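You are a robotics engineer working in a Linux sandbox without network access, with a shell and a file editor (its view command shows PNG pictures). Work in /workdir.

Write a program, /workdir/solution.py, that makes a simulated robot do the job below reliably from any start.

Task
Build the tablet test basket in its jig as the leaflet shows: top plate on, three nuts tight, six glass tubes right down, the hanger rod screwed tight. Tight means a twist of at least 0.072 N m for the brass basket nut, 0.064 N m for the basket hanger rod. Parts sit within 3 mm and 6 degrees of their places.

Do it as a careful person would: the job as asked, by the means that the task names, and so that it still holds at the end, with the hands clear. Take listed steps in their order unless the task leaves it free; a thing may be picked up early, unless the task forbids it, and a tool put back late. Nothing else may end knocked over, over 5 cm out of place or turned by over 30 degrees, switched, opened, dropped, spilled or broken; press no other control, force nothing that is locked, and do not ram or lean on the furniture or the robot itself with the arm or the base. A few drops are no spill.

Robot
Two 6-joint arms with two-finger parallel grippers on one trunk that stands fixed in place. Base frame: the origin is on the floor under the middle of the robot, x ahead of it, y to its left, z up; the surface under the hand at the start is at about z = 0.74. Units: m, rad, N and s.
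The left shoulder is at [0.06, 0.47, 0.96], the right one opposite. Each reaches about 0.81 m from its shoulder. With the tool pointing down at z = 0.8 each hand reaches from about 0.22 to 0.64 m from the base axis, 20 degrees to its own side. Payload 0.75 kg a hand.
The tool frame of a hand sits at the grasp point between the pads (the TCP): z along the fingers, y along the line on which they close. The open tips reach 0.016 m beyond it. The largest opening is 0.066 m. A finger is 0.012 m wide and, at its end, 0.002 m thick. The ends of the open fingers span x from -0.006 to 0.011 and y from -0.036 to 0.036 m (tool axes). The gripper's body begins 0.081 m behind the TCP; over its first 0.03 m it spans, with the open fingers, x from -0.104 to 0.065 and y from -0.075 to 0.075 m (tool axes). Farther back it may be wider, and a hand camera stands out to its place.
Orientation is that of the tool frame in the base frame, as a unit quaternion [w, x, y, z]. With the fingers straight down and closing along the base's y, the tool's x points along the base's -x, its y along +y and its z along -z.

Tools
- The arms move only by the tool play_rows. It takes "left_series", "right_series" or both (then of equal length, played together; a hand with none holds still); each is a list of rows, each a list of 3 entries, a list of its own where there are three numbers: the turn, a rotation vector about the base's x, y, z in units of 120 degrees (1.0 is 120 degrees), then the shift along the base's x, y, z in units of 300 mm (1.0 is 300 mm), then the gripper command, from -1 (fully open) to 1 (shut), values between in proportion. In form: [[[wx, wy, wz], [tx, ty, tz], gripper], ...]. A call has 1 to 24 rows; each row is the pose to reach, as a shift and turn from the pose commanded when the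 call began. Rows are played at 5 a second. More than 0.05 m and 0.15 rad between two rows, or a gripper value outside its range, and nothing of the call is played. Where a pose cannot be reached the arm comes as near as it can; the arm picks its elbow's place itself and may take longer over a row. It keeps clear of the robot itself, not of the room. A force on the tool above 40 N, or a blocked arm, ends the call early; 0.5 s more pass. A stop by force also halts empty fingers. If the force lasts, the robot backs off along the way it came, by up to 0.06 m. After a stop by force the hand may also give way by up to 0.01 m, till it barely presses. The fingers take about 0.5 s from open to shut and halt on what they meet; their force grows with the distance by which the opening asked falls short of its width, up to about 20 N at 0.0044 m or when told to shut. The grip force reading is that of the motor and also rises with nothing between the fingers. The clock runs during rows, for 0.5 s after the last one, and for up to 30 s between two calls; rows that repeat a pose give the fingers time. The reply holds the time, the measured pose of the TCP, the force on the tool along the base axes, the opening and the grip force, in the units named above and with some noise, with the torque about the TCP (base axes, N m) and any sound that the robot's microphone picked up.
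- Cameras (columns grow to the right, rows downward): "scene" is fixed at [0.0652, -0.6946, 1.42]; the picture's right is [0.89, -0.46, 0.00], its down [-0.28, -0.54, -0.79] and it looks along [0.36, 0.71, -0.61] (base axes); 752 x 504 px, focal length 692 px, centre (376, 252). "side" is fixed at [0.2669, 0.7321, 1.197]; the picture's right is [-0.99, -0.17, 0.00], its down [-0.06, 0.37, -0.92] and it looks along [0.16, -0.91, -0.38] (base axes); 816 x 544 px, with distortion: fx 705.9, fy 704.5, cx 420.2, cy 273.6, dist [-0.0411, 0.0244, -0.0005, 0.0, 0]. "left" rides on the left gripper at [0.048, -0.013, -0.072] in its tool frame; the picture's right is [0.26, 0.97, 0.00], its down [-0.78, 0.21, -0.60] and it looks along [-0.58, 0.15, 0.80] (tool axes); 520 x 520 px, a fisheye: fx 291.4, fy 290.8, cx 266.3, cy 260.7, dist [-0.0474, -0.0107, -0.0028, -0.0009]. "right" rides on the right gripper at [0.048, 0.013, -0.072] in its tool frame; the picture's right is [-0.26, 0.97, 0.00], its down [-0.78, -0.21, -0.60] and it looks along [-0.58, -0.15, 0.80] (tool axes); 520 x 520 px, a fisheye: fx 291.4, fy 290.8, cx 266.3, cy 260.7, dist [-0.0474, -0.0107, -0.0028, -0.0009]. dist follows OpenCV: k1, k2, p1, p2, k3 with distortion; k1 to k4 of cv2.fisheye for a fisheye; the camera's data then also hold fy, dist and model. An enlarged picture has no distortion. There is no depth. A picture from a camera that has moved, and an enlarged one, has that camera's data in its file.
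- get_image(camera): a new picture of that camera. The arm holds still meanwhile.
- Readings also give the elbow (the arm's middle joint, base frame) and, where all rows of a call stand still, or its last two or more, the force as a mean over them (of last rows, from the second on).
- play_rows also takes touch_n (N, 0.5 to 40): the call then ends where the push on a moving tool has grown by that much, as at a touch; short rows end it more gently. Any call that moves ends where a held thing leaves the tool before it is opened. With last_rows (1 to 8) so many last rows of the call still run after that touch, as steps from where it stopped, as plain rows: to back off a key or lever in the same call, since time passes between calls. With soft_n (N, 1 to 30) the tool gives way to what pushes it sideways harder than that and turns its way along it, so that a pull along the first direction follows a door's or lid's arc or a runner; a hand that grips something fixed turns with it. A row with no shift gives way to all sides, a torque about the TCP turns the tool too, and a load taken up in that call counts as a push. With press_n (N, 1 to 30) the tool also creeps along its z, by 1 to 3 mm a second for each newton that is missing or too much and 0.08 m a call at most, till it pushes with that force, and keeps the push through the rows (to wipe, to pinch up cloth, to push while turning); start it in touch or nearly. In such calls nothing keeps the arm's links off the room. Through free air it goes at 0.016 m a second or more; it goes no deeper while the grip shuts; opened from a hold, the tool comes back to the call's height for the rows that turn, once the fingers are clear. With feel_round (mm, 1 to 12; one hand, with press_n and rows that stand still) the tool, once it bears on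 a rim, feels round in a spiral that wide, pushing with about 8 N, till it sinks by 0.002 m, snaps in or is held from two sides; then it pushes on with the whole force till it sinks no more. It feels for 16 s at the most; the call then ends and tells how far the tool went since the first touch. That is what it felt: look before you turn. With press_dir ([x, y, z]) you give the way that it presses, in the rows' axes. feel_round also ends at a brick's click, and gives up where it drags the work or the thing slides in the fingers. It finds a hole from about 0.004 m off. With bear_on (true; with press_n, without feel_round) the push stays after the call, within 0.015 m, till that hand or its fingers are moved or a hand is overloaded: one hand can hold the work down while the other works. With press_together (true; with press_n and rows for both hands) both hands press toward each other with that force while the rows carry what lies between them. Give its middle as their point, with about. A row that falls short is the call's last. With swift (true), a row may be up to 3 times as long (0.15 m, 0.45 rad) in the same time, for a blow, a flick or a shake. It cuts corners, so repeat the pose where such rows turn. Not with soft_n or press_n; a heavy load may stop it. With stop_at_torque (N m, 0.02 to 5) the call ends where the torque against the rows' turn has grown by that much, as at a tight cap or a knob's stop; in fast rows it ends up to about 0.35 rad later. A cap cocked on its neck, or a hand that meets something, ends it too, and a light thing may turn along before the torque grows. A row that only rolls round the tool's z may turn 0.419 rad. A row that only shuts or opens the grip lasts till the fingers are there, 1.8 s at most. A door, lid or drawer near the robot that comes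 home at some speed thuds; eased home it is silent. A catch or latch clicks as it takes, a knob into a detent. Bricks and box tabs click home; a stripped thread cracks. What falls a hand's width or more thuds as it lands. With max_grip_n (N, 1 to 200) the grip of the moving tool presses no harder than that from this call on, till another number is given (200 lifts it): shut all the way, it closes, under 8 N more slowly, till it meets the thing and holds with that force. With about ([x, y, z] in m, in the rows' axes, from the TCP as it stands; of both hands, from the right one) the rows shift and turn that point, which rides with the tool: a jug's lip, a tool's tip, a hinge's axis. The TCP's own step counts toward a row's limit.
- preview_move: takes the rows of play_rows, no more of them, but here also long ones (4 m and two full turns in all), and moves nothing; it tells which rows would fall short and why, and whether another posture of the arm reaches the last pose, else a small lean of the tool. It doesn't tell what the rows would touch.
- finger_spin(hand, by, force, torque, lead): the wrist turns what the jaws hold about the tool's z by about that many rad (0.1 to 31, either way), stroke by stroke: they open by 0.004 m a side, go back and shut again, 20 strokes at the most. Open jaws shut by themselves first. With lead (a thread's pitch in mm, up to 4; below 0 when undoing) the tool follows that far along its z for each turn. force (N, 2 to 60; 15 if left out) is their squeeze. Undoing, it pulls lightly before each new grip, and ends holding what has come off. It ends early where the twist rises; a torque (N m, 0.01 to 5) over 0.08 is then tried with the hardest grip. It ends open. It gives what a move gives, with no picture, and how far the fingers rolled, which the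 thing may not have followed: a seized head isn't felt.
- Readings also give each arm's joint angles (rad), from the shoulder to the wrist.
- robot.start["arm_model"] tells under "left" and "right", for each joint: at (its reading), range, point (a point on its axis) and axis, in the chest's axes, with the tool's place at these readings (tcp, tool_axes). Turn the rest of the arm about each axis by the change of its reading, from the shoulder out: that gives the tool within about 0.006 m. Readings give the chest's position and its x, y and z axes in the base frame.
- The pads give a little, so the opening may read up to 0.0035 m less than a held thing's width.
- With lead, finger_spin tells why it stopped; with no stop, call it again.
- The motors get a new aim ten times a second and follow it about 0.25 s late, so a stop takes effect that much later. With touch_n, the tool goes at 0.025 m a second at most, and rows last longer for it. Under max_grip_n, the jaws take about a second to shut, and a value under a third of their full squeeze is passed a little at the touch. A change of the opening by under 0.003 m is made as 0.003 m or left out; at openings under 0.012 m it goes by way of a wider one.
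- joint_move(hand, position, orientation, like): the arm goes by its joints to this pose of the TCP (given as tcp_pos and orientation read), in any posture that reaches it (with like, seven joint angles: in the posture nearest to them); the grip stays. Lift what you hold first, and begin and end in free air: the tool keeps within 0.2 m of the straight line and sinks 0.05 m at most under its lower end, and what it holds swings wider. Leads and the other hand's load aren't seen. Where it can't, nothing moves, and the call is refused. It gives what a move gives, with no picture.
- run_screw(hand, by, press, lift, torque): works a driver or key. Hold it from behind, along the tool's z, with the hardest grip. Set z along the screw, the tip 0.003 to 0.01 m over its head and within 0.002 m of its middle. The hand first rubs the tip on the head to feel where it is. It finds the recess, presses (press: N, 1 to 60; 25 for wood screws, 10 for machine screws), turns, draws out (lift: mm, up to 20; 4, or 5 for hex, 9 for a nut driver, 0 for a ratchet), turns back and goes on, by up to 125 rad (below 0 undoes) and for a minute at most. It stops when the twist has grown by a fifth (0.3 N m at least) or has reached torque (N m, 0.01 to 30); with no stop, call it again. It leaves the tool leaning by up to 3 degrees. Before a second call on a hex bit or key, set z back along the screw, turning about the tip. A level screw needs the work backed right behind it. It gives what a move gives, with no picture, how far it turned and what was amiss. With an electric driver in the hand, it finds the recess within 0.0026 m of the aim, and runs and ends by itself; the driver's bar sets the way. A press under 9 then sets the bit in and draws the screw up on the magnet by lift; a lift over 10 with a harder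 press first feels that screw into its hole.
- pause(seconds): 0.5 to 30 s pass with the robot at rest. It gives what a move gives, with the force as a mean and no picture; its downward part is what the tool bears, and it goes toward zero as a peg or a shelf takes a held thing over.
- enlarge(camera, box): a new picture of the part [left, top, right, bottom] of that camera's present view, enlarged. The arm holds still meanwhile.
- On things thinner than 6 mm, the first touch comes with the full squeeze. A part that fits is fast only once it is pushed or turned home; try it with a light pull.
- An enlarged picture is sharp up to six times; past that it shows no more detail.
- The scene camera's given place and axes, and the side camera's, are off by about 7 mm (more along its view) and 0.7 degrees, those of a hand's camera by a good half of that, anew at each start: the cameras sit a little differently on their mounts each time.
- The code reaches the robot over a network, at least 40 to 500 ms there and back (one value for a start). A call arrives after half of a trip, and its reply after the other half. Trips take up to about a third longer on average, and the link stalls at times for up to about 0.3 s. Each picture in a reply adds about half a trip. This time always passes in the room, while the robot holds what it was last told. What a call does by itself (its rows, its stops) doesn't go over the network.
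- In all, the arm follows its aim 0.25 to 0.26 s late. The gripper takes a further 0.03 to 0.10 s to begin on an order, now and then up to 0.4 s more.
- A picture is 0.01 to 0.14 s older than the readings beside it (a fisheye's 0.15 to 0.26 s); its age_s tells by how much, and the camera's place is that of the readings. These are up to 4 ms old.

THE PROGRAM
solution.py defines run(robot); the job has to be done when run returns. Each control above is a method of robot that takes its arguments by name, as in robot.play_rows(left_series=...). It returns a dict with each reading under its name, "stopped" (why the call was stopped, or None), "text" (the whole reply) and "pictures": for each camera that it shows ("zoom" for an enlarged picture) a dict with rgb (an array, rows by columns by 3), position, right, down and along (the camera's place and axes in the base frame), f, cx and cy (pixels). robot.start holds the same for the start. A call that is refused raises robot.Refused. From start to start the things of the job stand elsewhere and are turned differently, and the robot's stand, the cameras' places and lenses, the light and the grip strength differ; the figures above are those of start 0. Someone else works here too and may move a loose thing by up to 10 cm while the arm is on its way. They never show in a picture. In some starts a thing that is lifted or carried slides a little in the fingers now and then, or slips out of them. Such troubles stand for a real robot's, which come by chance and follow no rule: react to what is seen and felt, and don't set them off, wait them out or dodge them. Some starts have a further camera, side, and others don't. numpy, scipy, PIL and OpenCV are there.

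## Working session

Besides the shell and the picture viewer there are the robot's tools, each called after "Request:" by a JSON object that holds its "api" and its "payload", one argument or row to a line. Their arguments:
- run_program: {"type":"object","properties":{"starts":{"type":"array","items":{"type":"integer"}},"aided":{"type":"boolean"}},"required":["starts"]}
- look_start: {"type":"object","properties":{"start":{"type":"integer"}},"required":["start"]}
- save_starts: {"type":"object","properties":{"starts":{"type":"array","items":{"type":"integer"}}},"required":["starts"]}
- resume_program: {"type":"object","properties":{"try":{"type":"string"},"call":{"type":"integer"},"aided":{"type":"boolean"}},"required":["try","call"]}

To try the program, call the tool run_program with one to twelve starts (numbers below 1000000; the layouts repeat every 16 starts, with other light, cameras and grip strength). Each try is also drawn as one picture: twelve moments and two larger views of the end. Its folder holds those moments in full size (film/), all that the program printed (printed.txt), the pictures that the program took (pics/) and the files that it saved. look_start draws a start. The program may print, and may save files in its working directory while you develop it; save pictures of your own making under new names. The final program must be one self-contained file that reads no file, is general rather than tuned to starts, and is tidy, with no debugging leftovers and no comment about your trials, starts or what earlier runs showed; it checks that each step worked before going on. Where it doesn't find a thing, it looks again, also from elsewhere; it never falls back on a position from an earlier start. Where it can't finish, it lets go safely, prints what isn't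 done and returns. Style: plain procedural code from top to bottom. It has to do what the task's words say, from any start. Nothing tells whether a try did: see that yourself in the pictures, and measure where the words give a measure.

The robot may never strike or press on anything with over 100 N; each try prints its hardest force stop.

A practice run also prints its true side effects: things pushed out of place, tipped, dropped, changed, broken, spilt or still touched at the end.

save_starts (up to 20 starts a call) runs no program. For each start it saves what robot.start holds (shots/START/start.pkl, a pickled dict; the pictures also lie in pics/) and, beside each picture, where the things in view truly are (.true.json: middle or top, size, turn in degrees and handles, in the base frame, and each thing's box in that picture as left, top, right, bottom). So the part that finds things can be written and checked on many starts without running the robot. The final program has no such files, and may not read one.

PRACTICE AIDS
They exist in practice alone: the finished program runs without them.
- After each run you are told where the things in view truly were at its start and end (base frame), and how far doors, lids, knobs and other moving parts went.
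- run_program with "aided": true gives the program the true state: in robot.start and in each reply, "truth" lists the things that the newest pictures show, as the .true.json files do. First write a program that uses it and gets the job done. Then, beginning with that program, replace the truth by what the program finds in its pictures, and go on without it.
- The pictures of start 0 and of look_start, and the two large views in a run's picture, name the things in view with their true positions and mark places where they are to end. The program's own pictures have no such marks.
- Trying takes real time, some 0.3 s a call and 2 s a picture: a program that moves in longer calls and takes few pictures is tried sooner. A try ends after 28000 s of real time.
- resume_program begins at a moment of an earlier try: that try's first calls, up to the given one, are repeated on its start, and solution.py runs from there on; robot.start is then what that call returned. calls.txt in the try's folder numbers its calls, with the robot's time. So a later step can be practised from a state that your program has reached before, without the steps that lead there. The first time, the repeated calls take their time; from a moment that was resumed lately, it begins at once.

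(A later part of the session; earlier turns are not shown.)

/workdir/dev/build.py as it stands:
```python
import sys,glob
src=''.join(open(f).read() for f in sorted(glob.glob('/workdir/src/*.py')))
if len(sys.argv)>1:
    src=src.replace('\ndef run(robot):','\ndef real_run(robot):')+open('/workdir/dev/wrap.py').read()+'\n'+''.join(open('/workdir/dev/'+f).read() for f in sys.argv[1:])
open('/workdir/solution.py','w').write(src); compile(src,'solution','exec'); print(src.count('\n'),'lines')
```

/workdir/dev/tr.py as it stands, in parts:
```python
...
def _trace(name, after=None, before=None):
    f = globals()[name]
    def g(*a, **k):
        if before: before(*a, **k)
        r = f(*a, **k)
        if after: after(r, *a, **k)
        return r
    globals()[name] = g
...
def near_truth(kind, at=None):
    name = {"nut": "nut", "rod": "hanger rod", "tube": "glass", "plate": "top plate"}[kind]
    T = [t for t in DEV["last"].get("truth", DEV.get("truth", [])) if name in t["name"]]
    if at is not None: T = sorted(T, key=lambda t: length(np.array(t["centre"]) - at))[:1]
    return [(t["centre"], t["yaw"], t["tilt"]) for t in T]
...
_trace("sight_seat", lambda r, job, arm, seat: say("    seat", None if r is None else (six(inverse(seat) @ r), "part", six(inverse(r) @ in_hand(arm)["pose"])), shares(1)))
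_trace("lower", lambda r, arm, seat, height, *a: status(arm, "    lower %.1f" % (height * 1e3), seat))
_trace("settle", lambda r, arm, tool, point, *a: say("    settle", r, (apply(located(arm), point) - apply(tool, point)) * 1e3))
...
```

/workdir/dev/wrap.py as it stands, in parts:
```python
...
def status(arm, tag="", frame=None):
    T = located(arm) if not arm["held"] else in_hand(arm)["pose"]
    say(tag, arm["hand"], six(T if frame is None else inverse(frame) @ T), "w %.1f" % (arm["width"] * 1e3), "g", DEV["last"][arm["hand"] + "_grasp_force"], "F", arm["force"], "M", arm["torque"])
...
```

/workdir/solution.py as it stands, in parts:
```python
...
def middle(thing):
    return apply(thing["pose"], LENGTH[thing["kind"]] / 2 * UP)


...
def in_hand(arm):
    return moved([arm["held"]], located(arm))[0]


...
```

```bash
cd /workdir; python3 - <<'EOF'
import cv2,numpy as np,glob,os
def sheet(run,names,out,cols=4,S=360):
    ims=[]
    for n in names:
        im=cv2.imread(f'runs/{run}/pics/{n}_zoom.png'); im=cv2.resize(im,(S,S),interpolation=cv2.INTER_AREA)
        cv2.putText(im,str(n),(5,20),0,0.7,(0,255,255),2); ims.append(im)
    while len(ims)%cols: ims.append(np.zeros_like(ims[0]))
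    cv2.imwrite(out,np.vstack([np.hstack(ims[i:i+cols]) for i in range(0,len(ims),cols)]))
sheet('031_start87',[452,455,456,477,501,527,561,589],'/tmp/s87.png')
a=[cv2.imread('runs/031_start88/film/'+f) for f in('03_130s.png','04_208s.png','05_292s.png')]
print(a[0].shape)
z=[cv2.resize(cv2.imread(f'runs/031_start88/pics/{n}_zoom.png'),(a[0].shape[0],)*2) for n in (250,257)]
im=np.hstack(a[1:]+z); cv2.imwrite('/tmp/s88.png',cv2.resize(im,None,fx=1500/im.shape[1],fy=1500/im.shape[1],interpolation=cv2.INTER_AREA))
EOF
```

```text
(400, 640, 3)
```

View /tmp/s87.png

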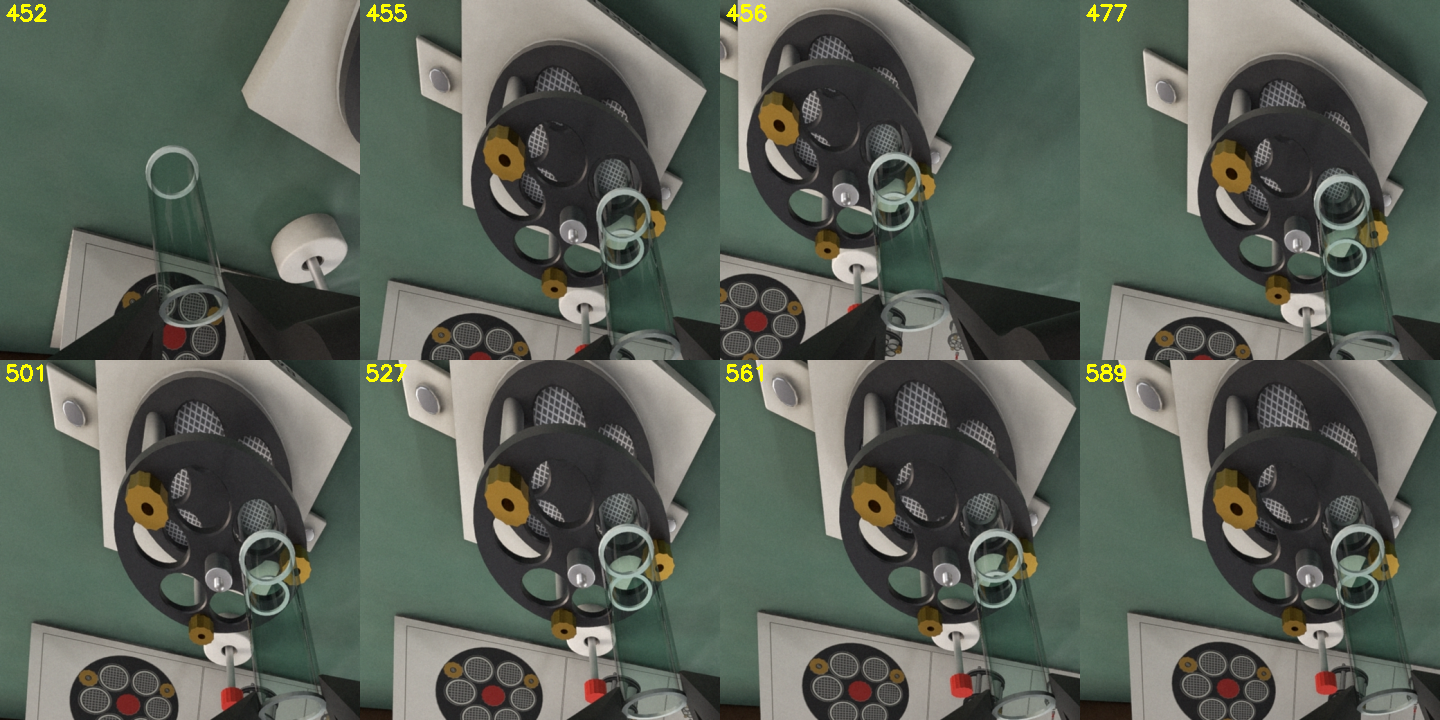

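View /tmp/s88.png

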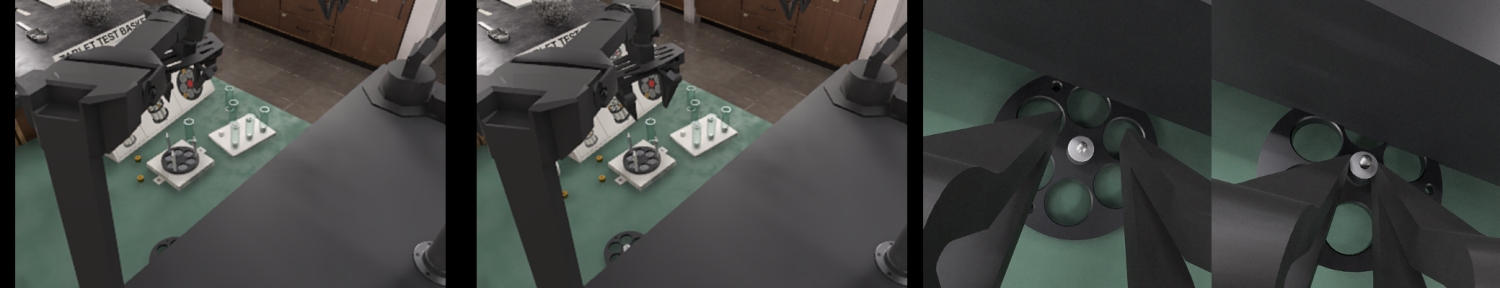

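```bash
cd /workdir; grep -c "snag" runs/028_*/dev.txt | tr '\n' ' '; echo; grep -hE "snag [0-9]+ (True|False)" runs/02[5-8]_*/dev.txt | awk '{print $5,$6}' | sort | uniq -c; grep -nE "snag [0-9]+ False" runs/02[5-8]_*/dev.txt | cut -c1-90; python3 - <<'EOF'
import glob,re,collections
C=collections.Counter()
for f in sorted(glob.glob('/workdir/runs/02[5-8]_*/dev.txt')):
    n=0
    for l in open(f):
        if 'settle' in l and 0: pass
        if '    lower' in l: n+=1
        if 'snag' in l:
            C[(l.split('snag')[1].split()[0], n//2)]+=1; n=0
        if ' seat ' in l or 'PLAN' in l: n=0
print(sorted(C.items()))
EOF
```

```text
runs/028_start64/dev.txt:21 runs/028_start65/dev.txt:19 runs/028_start66/dev.txt:19 runs/028_start67/dev.txt:19 runs/028_start68/dev.txt:19 runs/028_start69/dev.txt:19 runs/028_start70/dev.txt:19 runs/028_start71/dev.txt:19 runs/028_start73/dev.txt:19 runs/028_start74/dev.txt:19 runs/028_start76/dev.txt:19 runs/028_start78/dev.txt:19 
     34 12 True
      2 65 False
    198 65 True
      2 7 False
    196 7 True
    200 78 True
runs/026_start39/dev.txt:326:[647 1185s cpu62]     snag 7 False
runs/026_start42/dev.txt:256:[491 993s cpu78]     snag 7 False
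runs/026_start44/dev.txt:230:[511 889s cpu52]     snag 65 False
runs/028_start64/dev.txt:368:[693 1420s cpu105]     snag 65 False
[(('12', 1), 34), (('65', 1), 191), (('65', 2), 5), (('65', 3), 2), (('65', 4), 2), (('7', 1), 173), (('7', 2), 11), (('7', 3), 10), (('7', 4), 4), (('78', 1), 194), (('78', 2), 6)]
```

```bash
cd /workdir; sed -n '345,385p' runs/028_start64/dev.txt | cut -c1-190; echo; sed -n '303,335p' runs/026_start39/dev.txt | cut -c1-190; grep -n "tube.*final" runs/028_start71/dev.txt | cut -c1-150
```

```text
[659 1362s cpu104] SAVED 
[664 1374s cpu104]   find_again [ 0.41 -0.    1.33 -0.   -0.2   0.  ] ['0.83']
[666 1378s cpu104]     settle True [-0.63  0.48 -0.35]
[667 1380s cpu104]   fetch held w 23.8 g 32.9 F [-0.6 -0.8  0.3]
[670 1383s cpu104]     held True [ 1.01  0.04  0.19  0.47 -0.44 -0.  ] ['0.81', '0.83']
[674 1391s cpu104]     held True [ 0.04 -0.1  -0.02 -0.06 -0.1   0.  ] ['0.69', '0.69']
[674 1391s cpu105]     seat (array([-0.02,  0.49, -0.62, -0.18,  0.17,  0.24]), 'part', array([ 0.36, -0.99, 87.71,  0.29, -0.15, -0.27])) ['0.56']
[675 1393s cpu105]     lower 82.3 right [-0.4   1.56 83.09  0.39  0.33 -0.24] w 23.8 g 32.8 F [2.9 3.  0.5] M [-0.03  0.03 -0.02]
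[677 1396s cpu105]     settle True [-0.    0.41 -0.79]
[678 1398s cpu105]     lower 73.3 right [ 0.87 -0.93 72.91 -0.31 -0.1  -0.21] w 23.8 g 33.6 F [-3.9 -3.7 -2.4] M [ 0.09 -0.08 -0.01]
[678 1398s cpu105]     snag 78 True
[679 1399s cpu105]     lower 69.3 right [ 0.25  1.05 69.81  0.16  0.07  0.16] w 23.8 g 32.5 F [ 2.4  1.5 -1.3] M [ 0.05 -0.04 -0.01]
[681 1402s cpu105]     settle True [ 0.21 -0.97 -1.65]
[682 1404s cpu105]     lower 60.3 right [ 0.2   0.41 63.3   0.17 -0.02 -0.01] w 23.8 g 32.7 F [-0.7 -0.8  0.3] M [-0.03  0.03 -0.02]
[683 1405s cpu105]     lower 69.3 right [ 0.33 -0.54 67.16 -0.07 -0.12 -0.01] w 23.8 g 32.5 F [ 0.3  0.4 -0.6] M [ 0.03 -0.02 -0.02]
[685 1408s cpu105]     settle True [-1.02 -0.35 -0.25]
[686 1409s cpu105]     lower 60.3 right [-0.22  1.23 63.18  0.32  0.24 -0.07] w 23.8 g 32.4 F [4.6 3.5 0.7] M [-0.13  0.1  -0.01]
[687 1411s cpu105]     lower 69.3 right [ 0.48 -0.62 68.56 -0.12 -0.27 -0.13] w 23.8 g 33.0 F [-2.  -1.5 -1.5] M [-0.03 -0.01  0.02]
[689 1414s cpu105]     settle True [-0.57 -0.11 -1.11]
[690 1415s cpu105]     lower 60.3 right [-0.74  0.94 63.65  0.44  0.35 -0.08] w 23.8 g 33.1 F [6.6 5.6 1.9] M [-0.09  0.05  0.  ]
[691 1416s cpu105]     lower 69.3 right [ 0.52 -1.22 66.79 -0.24  0.01 -0.16] w 23.8 g 32.4 F [ 0.1 -0.1 -0.2] M [-0.05 -0.03  0.02]
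[692 1418s cpu105]     settle True [-0.1  -0.01 -0.72]
[693 1420s cpu105]     lower 60.3 right [-0.31  0.48 62.87  0.19  0.15 -0.3 ] w 23.8 g 33.4 F [3.4 3.4 1.7] M [-0.11  0.08  0.02]
[693 1420s cpu105]     snag 65 False
[693 1420s cpu105]   enter False []
[694 1421s cpu105]     lower 86.3 right [ 0.55 -0.06 85.34 -0.05 -0.18 -0.03] w 23.8 g 32.8 F [2.2 2.8 0. ] M [-0.08  0.04  0.  ]
[697 1423s cpu105]     held True [ 1.29 -1.63 -0.05 -1.33 -1.02 -0.  ] ['0.75', '0.74']
[697 1423s cpu105]     seat (array([ 0.29,  0.63, -1.12, -0.04,  0.37,  0.39]), 'part', array([ 1.34, -1.65, 85.81, -1.52, -1.39, -0.18])) ['0.63']
[698 1425s cpu105]     lower 82.3 right [ 0.42 -0.21 79.44 -0.13 -0.15  0.19] w 23.8 g 32.7 F [-3.3 -3.  -1.7] M [ 0.05 -0.1  -0.02]
[699 1427s cpu105]     settle True [0.78 0.43 0.2 ]
[700 1429s cpu105]     lower 73.3 right [ 0.4  -0.24 72.86 -0.03 -0.1   0.08] w 23.8 g 33.2 F [-4.4 -3.  -2.4] M [ 0.06 -0.08  0.03]
[700 1429s cpu105]     snag 78 True
[701 1430s cpu105]     lower 69.3 right [ 0.5  -1.75 67.59 -0.38 -0.18 -0.04] w 23.8 g 32.8 F [-3.7 -3.3 -1.5] M [ 0.05 -0.09  0.  ]
[702 1431s cpu105]     settle True [ 0.19 -0.45  0.82]
[703 1433s cpu105]     lower 60.3 right [-0.01 -0.29 60.94 -0.14 -0.11 -0.02] w 23.8 g 32.7 F [-4.4 -3.8 -2.3] M [ 0.04 -0.07  0.  ]
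[703 1433s cpu105]     snag 65 True
[704 1436s cpu105]     lower 10.8 right [-0.1  -0.79  8.4  -0.29 -0.05 -0.18] w 23.8 g 33.1 F [ 2.1  2.  -1.2] M [0. 0. 0.]
[706 1439s cpu105]     settle True [-0.3   0.49 -1.93]
[707 1440s cpu105]     lower 1.8 right [-0.02  0.03  3.24 -0.01 -0.05  0.19] w 23.8 g 33.2 F [-4.7 -5.6 -0.6] M [ 0.04 -0.07  0.02]
[707 1440s cpu105]     snag 7 True
[707 1440s cpu105]   enter True []

[621 1143s cpu62]     held True [ 0.15 -0.43 -0.17 -0.29 -0.37 -0.  ] ['0.83', '0.83']
[625 1150s cpu62]     held True [ 0.03  0.01 -0.31 -0.1   0.25  0.  ] ['0.70', '0.70']
[625 1150s cpu62]     seat (array([ 0.04,  0.18, -1.58, -0.02, -0.19,  0.02]), 'part', array([-1.  , -0.44, 89.32, -0.  ,  0.35,  0.04])) ['0.54']
[626 1153s cpu62]     lower 82.3 right [-0.44  0.63 80.85  0.05  0.11 -0.01] w 23.8 g 32.9 F [ 1.7 -0.2 -0.3] M [-0.01  0.03  0.03]
[627 1154s cpu62]     settle True [-0.42  0.62 -0.53]
[628 1156s cpu62]     lower 73.3 right [-0.04 -0.73 73.15  0.02 -0.01 -0.06] w 23.8 g 33.0 F [ 0.3  0.8 -1. ] M [-0.09  0.04 -0.04]
[628 1156s cpu62]     snag 78 True
[629 1158s cpu62]     lower 69.3 right [-0.1  -0.92 69.94  0.   -0.02  0.08] w 23.8 g 33.1 F [-0.1  0.5 -0.2] M [-0.07  0.08  0.02]
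[631 1160s cpu62]     settle True [ 0.38  0.75 -0.56]
[632 1162s cpu62]     lower 60.3 right [ 0.71  0.34 59.33  0.01 -0.   -0.12] w 23.8 g 33.2 F [-1.2 -1.2 -1.1] M [ 0.09 -0.03 -0.01]
[632 1162s cpu62]     snag 65 True
[633 1165s cpu62]     lower 10.8 right [-1.24 -0.77 11.9   0.03 -0.05 -0.08] w 23.8 g 33.4 F [-0.4 -0.4 -0.9] M [ 0.05 -0.03 -0.03]
[634 1166s cpu62]     settle True [-0.25 -0.68 -0.4 ]
[635 1168s cpu62]     lower 1.8 right [ 1.16 -0.19  5.75  0.07 -0.41 -0.21] w 23.8 g 33.0 F [-4.3 -3.4  2.9] M [ 0.15 -0.08  0.04]
[636 1169s cpu62]     lower 10.8 right [-0.6  -0.52 10.04 -0.04  0.04 -0.06] w 23.8 g 32.9 F [-2.  -2.3 -1.4] M [ 0.13 -0.11 -0.04]
[637 1171s cpu62]     settle True [ 0.79 -0.03  1.18]
[638 1172s cpu62]     lower 1.8 right [ 0.68  0.16  7.02  0.08 -0.46 -0.09] w 23.8 g 32.8 F [-2.2 -2.3  1. ] M [-0.07  0.07  0.02]
[639 1174s cpu62]     lower 10.8 right [ 0.46 -0.15  7.08 -0.27  0.15  0.14] w 23.8 g 32.7 F [ 2.4  2.  -0.4] M [-0.06  0.02 -0.01]
[642 1178s cpu62]     settle True [-0.46 -1.29 -2.3 ]
[643 1180s cpu62]     lower 1.8 right [ 0.69  0.5   6.59  0.21 -0.31 -0.02] w 23.8 g 33.4 F [-4.4 -4.6 -0.7] M [ 0.1  -0.03  0.02]
[644 1181s cpu62]     lower 10.8 right [ 0.11 -0.05  8.57 -0.08  0.22 -0.01] w 23.8 g 33.3 F [ 1.4  1.2 -0.9] M [-0.02  0.05  0.05]
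[646 1184s cpu62]     settle True [-0.62 -0.66 -1.63]
[647 1185s cpu62]     lower 1.8 right [ 0.61 -0.25  6.8  -0.03 -0.04  0.02] w 23.8 g 33.6 F [0.3 0.1 9.4] M [-0.15  0.1   0.02]
[647 1185s cpu62]     snag 7 False
[647 1185s cpu62]   enter False [([0.417, -0.056, 0.804], 109.0, 2)]
[648 1189s cpu62]     lower 86.3 right [ 0.96  0.73 85.79  0.15 -0.03 -0.08] w 23.8 g 32.6 F [0.4 1.2 0.1] M [-0.08  0.04 -0.02]
[651 1190s cpu63]     held True [-1.83 -0.57 -0.02 -0.46  1.47 -0.  ] ['0.72', '0.69']
[651 1190s cpu63]     seat (array([-0.4 ,  0.43, -1.47,  0.22, -0.23, -0.02]), 'part', array([-0.29,  0.2 , 85.76, -0.54,  1.48, -0.04])) ['0.54']
[652 1193s cpu63]     lower 82.3 right [ 0.79  0.03 78.85  0.09  0.26  0.04] w 23.8 g 32.8 F [ 1.9  2.6 -0.4] M [-0.05  0.07  0.  ]
[654 1195s cpu63]     settle True [ 0.88 -0.04 -0.72]
[655 1197s cpu63]     lower 73.3 right [-1.58 -1.83 72.52 -0.07  0.16  0.13] w 23.8 g 33.3 F [ 2.   3.1 -0.3] M [-0.01  0.03  0.01]
[655 1197s cpu63]     snag 78 True
[656 1199s cpu63]     lower 69.3 right [-1.88 -0.46 69.93  0.03  0.04 -0.04] w 23.8 g 32.7 F [0.5 1.6 0.2] M [-0.05  0.06 -0.06]
163:[359 655s cpu33] PLAN tube right final tilt 10 cost 1.8 from [ 356. -231.  788.] to [436. -95. 759.] grip 68
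186:[386 697s cpu38] PLAN tube right final tilt 0 cost 3.6 from [ 317. -198.  788.] to [412. -81. 759.] grip 68
209:[415 740s cpu42] PLAN tube right final tilt 20 cost 3.1 from [ 379. -278.  788.] to [436. -38. 759.] grip 68
232:[446 788s cpu45] PLAN tube right final tilt 10 cost 3.3 from [ 303. -258.  788.] to [411. -53. 759.] grip 68
255:[474 829s cpu47] PLAN tube right final tilt 10 cost 2.9 from [ 358. -387.  781.] to [461. -52. 759.] grip 68
281:[510 882s cpu48] PLAN tube right final tilt 10 cost 3.2 from [ 529. -156.  780.] to [461. -81. 759.] grip 68
```

```bash
cd /workdir; cp solution.py /workdir/dev/final_031.py; cp -r src /tmp/src_031; cd dev; cat full.py; python3 - <<'EOF'
s=open('tr.py').read()
s=s.replace('''_trace("lower", lambda r, arm, seat, height, *a: status(arm, "    lower %.1f" % (height * 1e3), seat))''','''_trace("lower", lambda r, arm, seat, height, *a: status(arm, "    lower %.1f %s" % (height * 1e3, near_truth(arm["held"]["kind"], middle(in_hand(arm))) if r > 0.0025 else ""), seat))''')
open('tr.py','w').write(s)
EOF
python3 build.py tr.py full.py
```

```text
def main(robot):
    real_run(robot)
1944 lines
```

Request:
{"api": "run_program", "payload": {
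  "starts": [87,88,83,85,86,91,96,103,104,105,110,109],
  "aided": true
}}

```text
start 87: the program ran to its end; ended at 1091 s after 594 calls; force stops 0; side effects: none; picture: runs/032_start87/film.png
truly, at the start (base frame, m): basket top plate middle [0.363, 0.112, 0.752], turned 109.0 degrees; glass basket tube middle [0.322, -0.201, 0.787], turned 144.0 degrees; glass basket tube middle [0.307, -0.261, 0.787], turned -64.0 degrees; glass basket tube middle [0.362, -0.391, 0.779], turned 68.0 degrees; glass basket tube middle [0.535, -0.16, 0.779], turned 20.0 degrees; glass basket tube middle [0.361, -0.234, 0.787], turned -64.0 degrees; glass basket tube middle [0.384, -0.281, 0.787], turned -64.0 degrees; brass basket nut middle [0.485, 0.27, 0.746], turned 73.0 degrees; brass basket nut middle [0.495, 0.197, 0.746], turned -80.0 degrees; brass basket nut middle [0.479, 0.068, 0.746], turned 105.0 degrees; basket hanger rod middle [0.565, -0.021, 0.79], turned 96.0 degrees; basket frame middle [0.442, -0.07, 0.788], turned -90.0 degrees; tube draining board middle [0.334, -0.248, 0.751], turned -64.0 degrees; hanger stand middle [0.565, -0.021, 0.753], turned -84.0 degrees; red hose plug middle [0.368, 0.405, 0.747], turned 180.0 degrees; basket leaflet middle [0.71, 0.015, 0.873], turned -90.0 degrees
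truly, at the end (base frame, m): basket top plate middle [0.442, -0.071, 0.83], turned 149.0 degrees; glass basket tube middle [0.442, -0.042, 0.798], turned -148.0 degrees; glass basket tube middle [0.442, -0.099, 0.798], turned -104.0 degrees; glass basket tube middle [0.467, -0.056, 0.798], turned 37.0 degrees; glass basket tube middle [0.417, -0.056, 0.798], turned 19.0 degrees; glass basket tube middle [0.417, -0.085, 0.798], turned -24.0 degrees; glass basket tube middle [0.467, -0.085, 0.798], turned -34.0 degrees; brass basket nut middle [0.421, -0.105, 0.831], turned -27.0 degrees; brass basket nut middle [0.483, -0.07, 0.831], turned -164.0 degrees; brass basket nut middle [0.422, -0.034, 0.831], turned 48.0 degrees; basket hanger rod middle [0.442, -0.071, 0.882], turned 85.0 degrees; white hose plug middle [0.292, 0.427, 0.747], turned 180.0 degrees; blue hose plug middle [0.33, 0.423, 0.747], turned 180.0 degrees; yellow hose plug middle [0.254, 0.401, 0.747], turned 180.0 degrees; red hose plug middle [0.368, 0.405, 0.747], turned 180.0 degrees; tube draining board middle [0.334, -0.248, 0.751], turned -64.0 degrees
The basket is built.

start 88: the program ran to its end; ended at 1030 s after 734 calls; force stops 0; side effects: none; picture: runs/032_start88/film.png
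truly, at the start (base frame, m): basket top plate middle [0.276, 0.274, 0.752], turned 0.0 degrees; glass basket tube middle [0.331, -0.065, 0.787], turned -99.0 degrees; glass basket tube middle [0.323, -0.116, 0.787], turned -99.0 degrees; glass basket tube middle [0.315, -0.167, 0.787], turned -99.0 degrees; glass basket tube middle [0.438, 0.001, 0.779], turned -137.0 degrees; glass basket tube middle [0.4, -0.135, 0.787], turned 91.0 degrees; glass basket tube middle [0.465, -0.191, 0.779], turned 155.0 degrees; brass basket nut middle [0.452, 0.276, 0.746], turned -127.0 degrees; brass basket nut middle [0.489, 0.143, 0.746], turned 39.0 degrees; brass basket nut middle [0.427, 0.183, 0.746], turned 71.0 degrees; basket hanger rod middle [0.549, 0.257, 0.79], turned 71.0 degrees; tube draining board middle [0.353, -0.121, 0.751], turned -99.0 degrees; basket frame middle [0.392, 0.08, 0.788], turned -90.0 degrees; hanger stand middle [0.549, 0.257, 0.753], turned -109.0 degrees; basket leaflet middle [0.64, -0.015, 0.873], turned -83.0 degrees
truly, at the end (base frame, m): basket top plate middle [0.392, 0.079, 0.83], turned 29.0 degrees; glass basket tube middle [0.331, -0.065, 0.787], turned -99.0 degrees; glass basket tube middle [0.323, -0.116, 0.787], turned -99.0 degrees; glass basket tube middle [0.315, -0.167, 0.787], turned -99.0 degrees; glass basket tube middle [0.438, 0.001, 0.779], turned -137.0 degrees; glass basket tube middle [0.4, -0.135, 0.787], turned 91.0 degrees; glass basket tube middle [0.465, -0.191, 0.779], turned 155.0 degrees; brass basket nut middle [0.516, 0.243, 0.747], turned -19.0 degrees; brass basket nut middle [0.371, 0.045, 0.831], turned -33.0 degrees; brass basket nut middle [0.372, 0.116, 0.831], turned 103.0 degrees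; basket hanger rod middle [0.549, 0.257, 0.79], turned 71.0 degrees; red hose plug middle [0.318, 0.555, 0.747], turned 180.0 degrees; blue hose plug middle [0.28, 0.573, 0.747], turned 180.0 degrees; yellow hose plug middle [0.204, 0.551, 0.747], turned 180.0 degrees; white hose plug middle [0.242, 0.577, 0.747], turned 180.0 degrees; hanger stand middle [0.549, 0.257, 0.753], turned -109.0 degrees
Not done. Not fitted or not tight: 1 nut, 6 tube, 1 rod

start 83: the program ran to its end; ended at 1027 s after 597 calls; force stops 0; side effects: none; picture: runs/032_start83/film.png
truly, at the start (base frame, m): basket top plate middle [0.355, 0.224, 0.752], turned -42.0 degrees; glass basket tube middle [0.295, 0.049, 0.787], turned 80.0 degrees; glass basket tube middle [0.311, -0.007, 0.787], turned -99.0 degrees; glass basket tube middle [0.303, -0.059, 0.787], turned -99.0 degrees; glass basket tube middle [0.541, 0.014, 0.779], turned -9.0 degrees; glass basket tube middle [0.371, -0.016, 0.787], turned -99.0 degrees; glass basket tube middle [0.607, -0.147, 0.779], turned 4.0 degrees; brass basket nut middle [0.517, 0.41, 0.746], turned 123.0 degrees; brass basket nut middle [0.553, 0.28, 0.746], turned 12.0 degrees; brass basket nut middle [0.448, 0.359, 0.746], turned -138.0 degrees; basket hanger rod middle [0.587, 0.337, 0.79], turned 87.0 degrees; tube draining board middle [0.341, -0.012, 0.751], turned -99.0 degrees; basket frame middle [0.492, 0.13, 0.788], turned -90.0 degrees; basket leaflet middle [0.74, 0.118, 0.873], turned -88.0 degrees
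truly, at the end (base frame, m): basket top plate middle [0.492, 0.131, 0.83], turned -90.0 degrees; glass basket tube middle [0.492, 0.159, 0.798], turned 100.0 degrees; glass basket tube middle [0.516, 0.116, 0.798], turned -29.0 degrees; glass basket tube middle [0.467, 0.145, 0.798], turned -150.0 degrees; glass basket tube middle [0.492, 0.102, 0.798], turned 50.0 degrees; glass basket tube middle [0.516, 0.145, 0.798], turned -120.0 degrees; glass basket tube middle [0.467, 0.116, 0.798], turned 43.0 degrees; brass basket nut middle [0.471, 0.095, 0.831], turned 67.0 degrees; brass basket nut middle [0.471, 0.166, 0.831], turned -101.0 degrees; brass basket nut middle [0.533, 0.13, 0.831], turned 169.0 degrees; basket hanger rod middle [0.492, 0.131, 0.882], turned 67.0 degrees; yellow hose plug middle [0.304, 0.601, 0.747], turned 180.0 degrees; white hose plug middle [0.342, 0.627, 0.747], turned 180.0 degrees; blue hose plug middle [0.38, 0.623, 0.747], turned 180.0 degrees; red hose plug middle [0.418, 0.605, 0.747], turned 180.0 degrees; hanger stand middle [0.589, 0.337, 0.753], turned -93.0 degrees
The basket is built.

start 85: the program ran to its end; ended at 1019 s after 612 calls; force stops 0; side effects: none; picture: runs/032_start85/film.png
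truly, at the start (base frame, m): basket top plate middle [0.293, 0.216, 0.752], turned 9.0 degrees; glass basket tube middle [0.277, -0.105, 0.787], turned -83.0 degrees; glass basket tube middle [0.283, -0.157, 0.787], turned -83.0 degrees; glass basket tube middle [0.289, -0.209, 0.787], turned -83.0 degrees; glass basket tube middle [0.484, 0.064, 0.779], turned -36.0 degrees; glass basket tube middle [0.471, -0.144, 0.779], turned 156.0 degrees; glass basket tube middle [0.348, -0.202, 0.787], turned -83.0 degrees; brass basket nut middle [0.452, 0.418, 0.746], turned -151.0 degrees; brass basket nut middle [0.388, 0.299, 0.746], turned 9.0 degrees; brass basket nut middle [0.284, 0.11, 0.746], turned 99.0 degrees; basket hanger rod middle [0.461, 0.193, 0.79], turned 88.0 degrees; basket frame middle [0.392, 0.08, 0.788], turned -90.0 degrees; tube draining board middle [0.313, -0.154, 0.751], turned -83.0 degrees; basket leaflet middle [0.633, -0.025, 0.873], turned -88.0 degrees; hanger stand middle [0.461, 0.193, 0.753], turned -92.0 degrees
truly, at the end (base frame, m): basket top plate middle [0.392, 0.08, 0.83], turned 30.0 degrees; glass basket tube middle [0.417, 0.094, 0.798], turned -92.0 degrees; glass basket tube middle [0.391, 0.108, 0.798], turned -36.0 degrees; glass basket tube middle [0.392, 0.052, 0.798], turned -104.0 degrees; glass basket tube middle [0.416, 0.066, 0.798], turned 13.0 degrees; glass basket tube middle [0.367, 0.094, 0.798], turned 167.0 degrees; glass basket tube middle [0.367, 0.066, 0.798], turned -54.0 degrees; brass basket nut middle [0.433, 0.08, 0.831], turned 150.0 degrees; brass basket nut middle [0.371, 0.116, 0.831], turned -59.0 degrees; brass basket nut middle [0.371, 0.045, 0.831], turned -93.0 degrees; basket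 hanger rod middle [0.392, 0.08, 0.882], turned 67.0 degrees; red hose plug middle [0.318, 0.555, 0.747], turned 180.0 degrees; blue hose plug middle [0.28, 0.573, 0.747], turned 180.0 degrees; yellow hose plug middle [0.204, 0.551, 0.747], turned 180.0 degrees; white hose plug middle [0.242, 0.577, 0.747], turned 180.0 degrees; tube draining board middle [0.313, -0.154, 0.751], turned -83.0 degrees
The basket is built.

start 86: the program ran to its end; ended at 1079 s after 601 calls; force stops 0; side effects: none; picture: runs/032_start86/film.png
truly, at the start (base frame, m): basket top plate middle [0.366, 0.323, 0.752], turned 20.0 degrees; glass basket tube middle [0.422, 0.027, 0.787], turned -90.0 degrees; glass basket tube middle [0.373, 0.03, 0.779], turned 109.0 degrees; glass basket tube middle [0.359, -0.049, 0.779], turned -62.0 degrees; glass basket tube middle [0.567, 0.075, 0.779], turned 123.0 degrees; glass basket tube middle [0.482, -0.025, 0.787], turned -90.0 degrees; glass basket tube middle [0.619, -0.066, 0.779], turned 64.0 degrees; brass basket nut middle [0.457, 0.351, 0.746], turned 160.0 degrees; brass basket nut middle [0.612, 0.288, 0.746], turned 122.0 degrees; brass basket nut middle [0.544, 0.267, 0.746], turned 113.0 degrees; basket hanger rod middle [0.549, 0.348, 0.79], turned 89.0 degrees; tube draining board middle [0.452, -0.025, 0.751], turned -90.0 degrees; hanger stand middle [0.549, 0.348, 0.753], turned -91.0 degrees; basket frame middle [0.492, 0.18, 0.788], turned -90.0 degrees; red hose plug middle [0.418, 0.655, 0.747], turned 180.0 degrees; yellow hose plug middle [0.304, 0.651, 0.747], turned 180.0 degrees
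truly, at the end (base frame, m): basket top plate middle [0.492, 0.181, 0.83], turned 30.0 degrees; glass basket tube middle [0.467, 0.166, 0.798], turned -150.0 degrees; glass basket tube middle [0.492, 0.209, 0.798], turned 111.0 degrees; glass basket tube middle [0.492, 0.152, 0.798], turned -1.0 degrees; glass basket tube middle [0.517, 0.166, 0.798], turned 174.0 degrees; glass basket tube middle [0.467, 0.194, 0.798], turned 0.0 degrees; glass basket tube middle [0.517, 0.194, 0.798], turned 86.0 degrees; brass basket nut middle [0.533, 0.18, 0.831], turned 128.0 degrees; brass basket nut middle [0.471, 0.145, 0.831], turned 92.0 degrees; brass basket nut middle [0.472, 0.216, 0.831], turned 131.0 degrees; basket hanger rod middle [0.492, 0.181, 0.882], turned 70.0 degrees; yellow hose plug middle [0.304, 0.651, 0.747], turned 180.0 degrees; hanger stand middle [0.55, 0.349, 0.753], turned -91.0 degrees; white hose plug middle [0.342, 0.677, 0.747], turned 180.0 degrees; red hose plug middle [0.418, 0.655, 0.747], turned 180.0 degrees; blue hose plug middle [0.38, 0.673, 0.747], turned 180.0 degrees
The basket is built.

start 91: the program ran to its end; ended at 1254 s after 627 calls; force stops 0; side effects: none; picture: runs/032_start91/film.png
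truly, at the start (base frame, m): basket top plate middle [0.313, 0.225, 0.752], turned 169.0 degrees; glass basket tube middle [0.321, 0.053, 0.779], turned -139.0 degrees; glass basket tube middle [0.387, 0.004, 0.779], turned -88.0 degrees; glass basket tube middle [0.308, -0.075, 0.779], turned 16.0 degrees; glass basket tube middle [0.491, 0.039, 0.779], turned 111.0 degrees; glass basket tube middle [0.45, -0.119, 0.787], turned -86.0 degrees; glass basket tube middle [0.453, -0.171, 0.787], turned -86.0 degrees; brass basket nut middle [0.422, 0.363, 0.746], turned 6.0 degrees; brass basket nut middle [0.484, 0.299, 0.746], turned -87.0 degrees; brass basket nut middle [0.548, 0.255, 0.746], turned -166.0 degrees; basket hanger rod middle [0.55, 0.331, 0.79], turned 113.0 degrees; tube draining board middle [0.42, -0.121, 0.751], turned -86.0 degrees; basket frame middle [0.442, 0.13, 0.788], turned -90.0 degrees; hanger stand middle [0.55, 0.331, 0.753], turned -67.0 degrees; basket leaflet middle [0.686, 0.05, 0.873], turned -92.0 degrees; red hose plug middle [0.368, 0.605, 0.747], turned -180.0 degrees
truly, at the end (base frame, m): basket top plate middle [0.442, 0.13, 0.83], turned 150.0 degrees; glass basket tube middle [0.442, 0.159, 0.798], turned -98.0 degrees; glass basket tube middle [0.417, 0.144, 0.798], turned -117.0 degrees; glass basket tube middle [0.417, 0.116, 0.798], turned -33.0 degrees; glass basket tube middle [0.442, 0.102, 0.798], turned 153.0 degrees; glass basket tube middle [0.467, 0.144, 0.798], turned -64.0 degrees; glass basket tube middle [0.466, 0.116, 0.798], turned 17.0 degrees; brass basket nut middle [0.483, 0.13, 0.831], turned -77.0 degrees; brass basket nut middle [0.421, 0.095, 0.831], turned -156.0 degrees; brass basket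 nut middle [0.421, 0.166, 0.831], turned 98.0 degrees; basket hanger rod middle [0.442, 0.13, 0.882], turned 85.0 degrees; yellow hose plug middle [0.254, 0.601, 0.747], turned -180.0 degrees; red hose plug middle [0.368, 0.605, 0.747], turned -180.0 degrees; blue hose plug middle [0.33, 0.623, 0.747], turned -180.0 degrees; white hose plug middle [0.292, 0.627, 0.747], turned -180.0 degrees; hanger stand middle [0.552, 0.331, 0.753], turned -66.0 degrees
The basket is built.

start 96: the program ran to its end; ended at 2234 s after 1055 calls; force stops 0; side effects: none; picture: runs/032_start96/film.png
truly, at the start (base frame, m): basket top plate middle [0.372, 0.099, 0.752], turned -99.0 degrees; glass basket tube middle [0.297, -0.075, 0.779], turned -32.0 degrees; glass basket tube middle [0.328, -0.172, 0.779], turned 83.0 degrees; glass basket tube middle [0.548, -0.341, 0.779], turned 119.0 degrees; glass basket tube middle [0.419, -0.103, 0.779], turned -3.0 degrees; glass basket tube middle [0.565, -0.235, 0.752], turned -91.0 degrees; glass basket tube middle [0.482, -0.277, 0.787], turned -90.0 degrees; brass basket nut middle [0.605, 0.151, 0.746], turned 25.0 degrees; brass basket nut middle [0.59, 0.212, 0.746], turned 140.0 degrees; brass basket nut middle [0.586, 0.076, 0.746], turned 34.0 degrees; basket hanger rod middle [0.544, 0.142, 0.79], turned 98.0 degrees; hanger stand middle [0.544, 0.142, 0.753], turned -82.0 degrees; basket frame middle [0.492, -0.02, 0.788], turned -90.0 degrees; tube draining board middle [0.452, -0.225, 0.751], turned -90.0 degrees; red hose plug middle [0.418, 0.455, 0.747], turned 180.0 degrees; yellow hose plug middle [0.304, 0.451, 0.747], turned 180.0 degrees
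truly, at the end (base frame, m): basket top plate middle [0.492, -0.02, 0.83], turned -90.0 degrees; glass basket tube middle [0.516, -0.034, 0.798], turned -11.0 degrees; glass basket tube middle [0.491, -0.049, 0.798], turned 63.0 degrees; glass basket tube middle [0.492, 0.009, 0.798], turned -160.0 degrees; glass basket tube middle [0.516, -0.006, 0.798], turned -14.0 degrees; glass basket tube middle [0.467, -0.006, 0.798], turned 39.0 degrees; glass basket tube middle [0.467, -0.034, 0.798], turned -30.0 degrees; brass basket nut middle [0.471, -0.055, 0.831], turned -4.0 degrees; brass basket nut middle [0.532, -0.02, 0.831], turned 104.0 degrees; brass basket nut middle [0.471, 0.016, 0.831], turned -16.0 degrees; basket hanger rod middle [0.492, -0.02, 0.882], turned 74.0 degrees; yellow hose plug middle [0.304, 0.451, 0.747], turned 180.0 degrees; white hose plug middle [0.342, 0.477, 0.747], turned 180.0 degrees; blue hose plug middle [0.38, 0.473, 0.747], turned 180.0 degrees; red hose plug middle [0.418, 0.455, 0.747], turned 180.0 degrees; tube draining board middle [0.452, -0.225, 0.751], turned -90.0 degrees
The basket is built.

start 103: the program ran to its end; ended at 1216 s after 592 calls; force stops 0; side effects: none; picture: runs/032_start103/film.png
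truly, at the start (base frame, m): basket top plate middle [0.363, 0.112, 0.752], turned 109.0 degrees; glass basket tube middle [0.322, -0.201, 0.787], turned 144.0 degrees; glass basket tube middle [0.307, -0.261, 0.787], turned -64.0 degrees; glass basket tube middle [0.362, -0.391, 0.779], turned 68.0 degrees; glass basket tube middle [0.535, -0.16, 0.779], turned 20.0 degrees; glass basket tube middle [0.361, -0.234, 0.787], turned -64.0 degrees; glass basket tube middle [0.384, -0.281, 0.787], turned -64.0 degrees; brass basket nut middle [0.485, 0.27, 0.746], turned 73.0 degrees; brass basket nut middle [0.495, 0.197, 0.746], turned -80.0 degrees; brass basket nut middle [0.479, 0.068, 0.746], turned 105.0 degrees; basket hanger rod middle [0.565, -0.021, 0.79], turned 96.0 degrees; basket frame middle [0.442, -0.07, 0.788], turned -90.0 degrees; tube draining board middle [0.334, -0.248, 0.751], turned -64.0 degrees; hanger stand middle [0.565, -0.021, 0.753], turned -84.0 degrees; basket leaflet middle [0.71, 0.015, 0.873], turned -90.0 degrees; red hose plug middle [0.368, 0.405, 0.747], turned 180.0 degrees
truly, at the end (base frame, m): basket top plate middle [0.442, -0.07, 0.83], turned 149.0 degrees; glass basket tube middle [0.441, -0.099, 0.798], turned 93.0 degrees; glass basket tube middle [0.466, -0.085, 0.798], turned -44.0 degrees; glass basket tube middle [0.417, -0.084, 0.798], turned 127.0 degrees; glass basket tube middle [0.417, -0.056, 0.798], turned 17.0 degrees; glass basket tube middle [0.467, -0.057, 0.798], turned -117.0 degrees; glass basket tube middle [0.442, -0.042, 0.798], turned 26.0 degrees; brass basket nut middle [0.421, -0.105, 0.831], turned -34.0 degrees; brass basket nut middle [0.422, -0.034, 0.831], turned -125.0 degrees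; brass basket nut middle [0.483, -0.07, 0.831], turned 38.0 degrees; basket hanger rod middle [0.442, -0.07, 0.882], turned 86.0 degrees; white hose plug middle [0.292, 0.427, 0.747], turned 180.0 degrees; blue hose plug middle [0.33, 0.423, 0.747], turned 180.0 degrees; yellow hose plug middle [0.254, 0.401, 0.747], turned 180.0 degrees; red hose plug middle [0.368, 0.405, 0.747], turned 180.0 degrees; tube draining board middle [0.334, -0.248, 0.751], turned -64.0 degrees
The basket is built.

start 104: the program ran to its end; ended at 1032 s after 603 calls; force stops 0; side effects: none; picture: runs/032_start104/film.png
truly, at the start (base frame, m): basket top plate middle [0.276, 0.274, 0.752], turned 0.0 degrees; glass basket tube middle [0.331, -0.065, 0.787], turned -99.0 degrees; glass basket tube middle [0.323, -0.116, 0.787], turned -99.0 degrees; glass basket tube middle [0.315, -0.167, 0.787], turned -99.0 degrees; glass basket tube middle [0.438, 0.001, 0.779], turned -137.0 degrees; glass basket tube middle [0.4, -0.135, 0.787], turned 91.0 degrees; glass basket tube middle [0.465, -0.191, 0.779], turned 155.0 degrees; brass basket nut middle [0.452, 0.276, 0.746], turned -127.0 degrees; brass basket nut middle [0.489, 0.143, 0.746], turned 39.0 degrees; brass basket nut middle [0.427, 0.183, 0.746], turned 71.0 degrees; basket hanger rod middle [0.549, 0.257, 0.79], turned 71.0 degrees; tube draining board middle [0.353, -0.121, 0.751], turned -99.0 degrees; basket frame middle [0.392, 0.08, 0.788], turned -90.0 degrees; basket leaflet middle [0.64, -0.014, 0.873], turned -83.0 degrees; hanger stand middle [0.549, 0.257, 0.753], turned -109.0 degrees
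truly, at the end (base frame, m): basket top plate middle [0.392, 0.08, 0.83], turned 30.0 degrees; glass basket tube middle [0.391, 0.109, 0.798], turned -78.0 degrees; glass basket tube middle [0.416, 0.094, 0.798], turned -37.0 degrees; glass basket tube middle [0.391, 0.051, 0.798], turned -119.0 degrees; glass basket tube middle [0.367, 0.094, 0.798], turned -146.0 degrees; glass basket tube middle [0.416, 0.066, 0.798], turned 121.0 degrees; glass basket tube middle [0.366, 0.066, 0.798], turned -175.0 degrees; brass basket nut middle [0.371, 0.045, 0.831], turned 155.0 degrees; brass basket nut middle [0.433, 0.08, 0.831], turned 105.0 degrees; brass basket nut middle [0.371, 0.116, 0.831], turned 101.0 degrees; basket hanger rod middle [0.392, 0.08, 0.882], turned 18.0 degrees; red hose plug middle [0.318, 0.555, 0.747], turned -180.0 degrees; blue hose plug middle [0.28, 0.573, 0.747], turned -180.0 degrees; yellow hose plug middle [0.204, 0.551, 0.747], turned -180.0 degrees; white hose plug middle [0.242, 0.577, 0.747], turned -180.0 degrees; hanger stand middle [0.549, 0.256, 0.753], turned -109.0 degrees
The basket is built.

start 105: the program ran to its end; ended at 1616 s after 805 calls; force stops 0; side effects: none; picture: runs/032_start105/film.png
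truly, at the start (base frame, m): basket top plate middle [0.351, 0.133, 0.752], turned -136.0 degrees; glass basket tube middle [0.493, -0.178, 0.787], turned -1.0 degrees; glass basket tube middle [0.476, -0.216, 0.787], turned -93.0 degrees; glass basket tube middle [0.371, -0.205, 0.779], turned 48.0 degrees; glass basket tube middle [0.485, -0.113, 0.757], turned 87.0 degrees; glass basket tube middle [0.555, -0.227, 0.787], turned 144.0 degrees; glass basket tube middle [0.533, -0.271, 0.787], turned -93.0 degrees; brass basket nut middle [0.48, 0.331, 0.746], turned 111.0 degrees; brass basket nut middle [0.61, 0.14, 0.746], turned 87.0 degrees; brass basket nut middle [0.593, 0.095, 0.746], turned -17.0 degrees; basket hanger rod middle [0.589, 0.244, 0.79], turned 83.0 degrees; basket frame middle [0.492, 0.03, 0.788], turned -90.0 degrees; hanger stand middle [0.589, 0.244, 0.753], turned -97.0 degrees
truly, at the end (base frame, m): basket top plate middle [0.493, 0.03, 0.83], turned -89.0 degrees; glass basket tube middle [0.468, 0.044, 0.798], turned 20.0 degrees; glass basket tube middle [0.492, 0.058, 0.798], turned -31.0 degrees; glass basket tube middle [0.517, 0.044, 0.798], turned 48.0 degrees; glass basket tube middle [0.468, 0.016, 0.798], turned -78.0 degrees; glass basket tube middle [0.493, 0.002, 0.798], turned 150.0 degrees; glass basket tube middle [0.517, 0.016, 0.798], turned -29.0 degrees; brass basket nut middle [0.533, 0.03, 0.831], turned 45.0 degrees; brass basket nut middle [0.472, -0.006, 0.831], turned 8.0 degrees; brass basket nut middle [0.471, 0.065, 0.831], turned -3.0 degrees; basket hanger rod middle [0.493, 0.03, 0.882], turned 39.0 degrees; yellow hose plug middle [0.304, 0.501, 0.747], turned 180.0 degrees; white hose plug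 middle [0.342, 0.527, 0.747], turned 180.0 degrees; blue hose plug middle [0.38, 0.523, 0.747], turned 180.0 degrees; red hose plug middle [0.418, 0.505, 0.747], turned 180.0 degrees; tube draining board middle [0.506, -0.218, 0.751], turned -93.0 degrees
The basket is built.

start 110: the program ran to its end; ended at 1496 s after 816 calls; force stops 0; side effects: none; picture: runs/032_start110/film.png
truly, at the start (base frame, m): basket top plate middle [0.358, 0.269, 0.752], turned -138.0 degrees; glass basket tube middle [0.341, -0.115, 0.787], turned -60.0 degrees; glass basket tube middle [0.388, -0.158, 0.787], turned 49.0 degrees; glass basket tube middle [0.325, -0.243, 0.752], turned -60.0 degrees; glass basket tube middle [0.537, -0.038, 0.779], turned 119.0 degrees; glass basket tube middle [0.439, -0.113, 0.787], turned 94.0 degrees; glass basket tube middle [0.645, -0.167, 0.779], turned 26.0 degrees; brass basket nut middle [0.483, 0.392, 0.746], turned -32.0 degrees; brass basket nut middle [0.465, 0.235, 0.746], turned -81.0 degrees; brass basket nut middle [0.398, 0.146, 0.746], turned -75.0 degrees; basket hanger rod middle [0.57, 0.29, 0.79], turned 103.0 degrees; hanger stand middle [0.57, 0.29, 0.753], turned -77.0 degrees; basket frame middle [0.492, 0.08, 0.788], turned -90.0 degrees; tube draining board middle [0.393, -0.145, 0.751], turned -60.0 degrees; red hose plug middle [0.418, 0.555, 0.747], turned 180.0 degrees; yellow hose plug middle [0.304, 0.551, 0.747], turned 180.0 degrees
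truly, at the end (base frame, m): basket top plate middle [0.491, 0.08, 0.83], turned -90.0 degrees; glass basket tube middle [0.516, 0.066, 0.798], turned 4.0 degrees; glass basket tube middle [0.491, 0.108, 0.798], turned 89.0 degrees; glass basket tube middle [0.467, 0.066, 0.798], turned -139.0 degrees; glass basket tube middle [0.491, 0.052, 0.798], turned 106.0 degrees; glass basket tube middle [0.516, 0.094, 0.798], turned 72.0 degrees; glass basket tube middle [0.467, 0.094, 0.798], turned 47.0 degrees; brass basket nut middle [0.471, 0.116, 0.831], turned -117.0 degrees; brass basket nut middle [0.533, 0.08, 0.831], turned -115.0 degrees; brass basket nut middle [0.471, 0.045, 0.831], turned -106.0 degrees; basket hanger rod middle [0.491, 0.08, 0.882], turned 83.0 degrees; yellow hose plug middle [0.304, 0.551, 0.747], turned 180.0 degrees; white hose plug middle [0.342, 0.577, 0.747], turned 180.0 degrees; blue hose plug middle [0.38, 0.573, 0.747], turned 180.0 degrees; red hose plug middle [0.418, 0.555, 0.747], turned 180.0 degrees; tube draining board middle [0.393, -0.145, 0.751], turned -60.0 degrees
The basket is built.

start 109: the program ran to its end; ended at 365 s after 210 calls; force stops 0; side effects: none; picture: runs/032_start109/film.png
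truly, at the start (base frame, m): basket top plate middle [0.358, 0.072, 0.752], turned -173.0 degrees; glass basket tube middle [0.307, -0.029, 0.779], turned 26.0 degrees; glass basket tube middle [0.348, -0.1, 0.779], turned -154.0 degrees; glass basket tube middle [0.595, -0.329, 0.787], turned 58.0 degrees; glass basket tube middle [0.567, -0.122, 0.779], turned 103.0 degrees; glass basket tube middle [0.583, -0.257, 0.787], turned -37.0 degrees; glass basket tube middle [0.63, -0.295, 0.787], turned -65.0 degrees; brass basket nut middle [0.491, 0.299, 0.746], turned 138.0 degrees; brass basket nut middle [0.393, 0.177, 0.746], turned -98.0 degrees; brass basket nut middle [0.444, 0.097, 0.746], turned 168.0 degrees; basket hanger rod middle [0.582, 0.147, 0.79], turned 69.0 degrees; basket frame middle [0.492, -0.02, 0.788], turned -90.0 degrees; hanger stand middle [0.582, 0.147, 0.753], turned -111.0 degrees; tube draining board middle [0.58, -0.261, 0.751], turned -65.0 degrees; yellow hose plug middle [0.304, 0.451, 0.747], turned 180.0 degrees; red hose plug middle [0.418, 0.455, 0.747], turned 180.0 degrees
truly, at the end (base frame, m): basket top plate middle [0.358, 0.072, 0.752], turned -173.0 degrees; glass basket tube middle [0.307, -0.029, 0.779], turned 26.0 degrees; glass basket tube middle [0.348, -0.1, 0.779], turned -154.0 degrees; glass basket tube middle [0.595, -0.329, 0.787], turned 58.0 degrees; glass basket tube middle [0.567, -0.122, 0.779], turned 103.0 degrees; glass basket tube middle [0.583, -0.257, 0.787], turned -37.0 degrees; glass basket tube middle [0.63, -0.295, 0.787], turned -65.0 degrees; brass basket nut middle [0.491, 0.299, 0.746], turned 138.0 degrees; brass basket nut middle [0.393, 0.177, 0.746], turned -98.0 degrees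; brass basket nut middle [0.444, 0.097, 0.746], turned 168.0 degrees; basket hanger rod middle [0.582, 0.147, 0.79], turned 69.0 degrees; basket frame middle [0.492, -0.02, 0.788], turned -90.0 degrees; tube draining board middle [0.58, -0.261, 0.751], turned -65.0 degrees; yellow hose plug middle [0.304, 0.451, 0.747], turned 180.0 degrees; white hose plug middle [0.342, 0.477, 0.747], turned 180.0 degrees; blue hose plug middle [0.38, 0.473, 0.747], turned 180.0 degrees
Not done: the jig was not found, so nothing was fitted.
```

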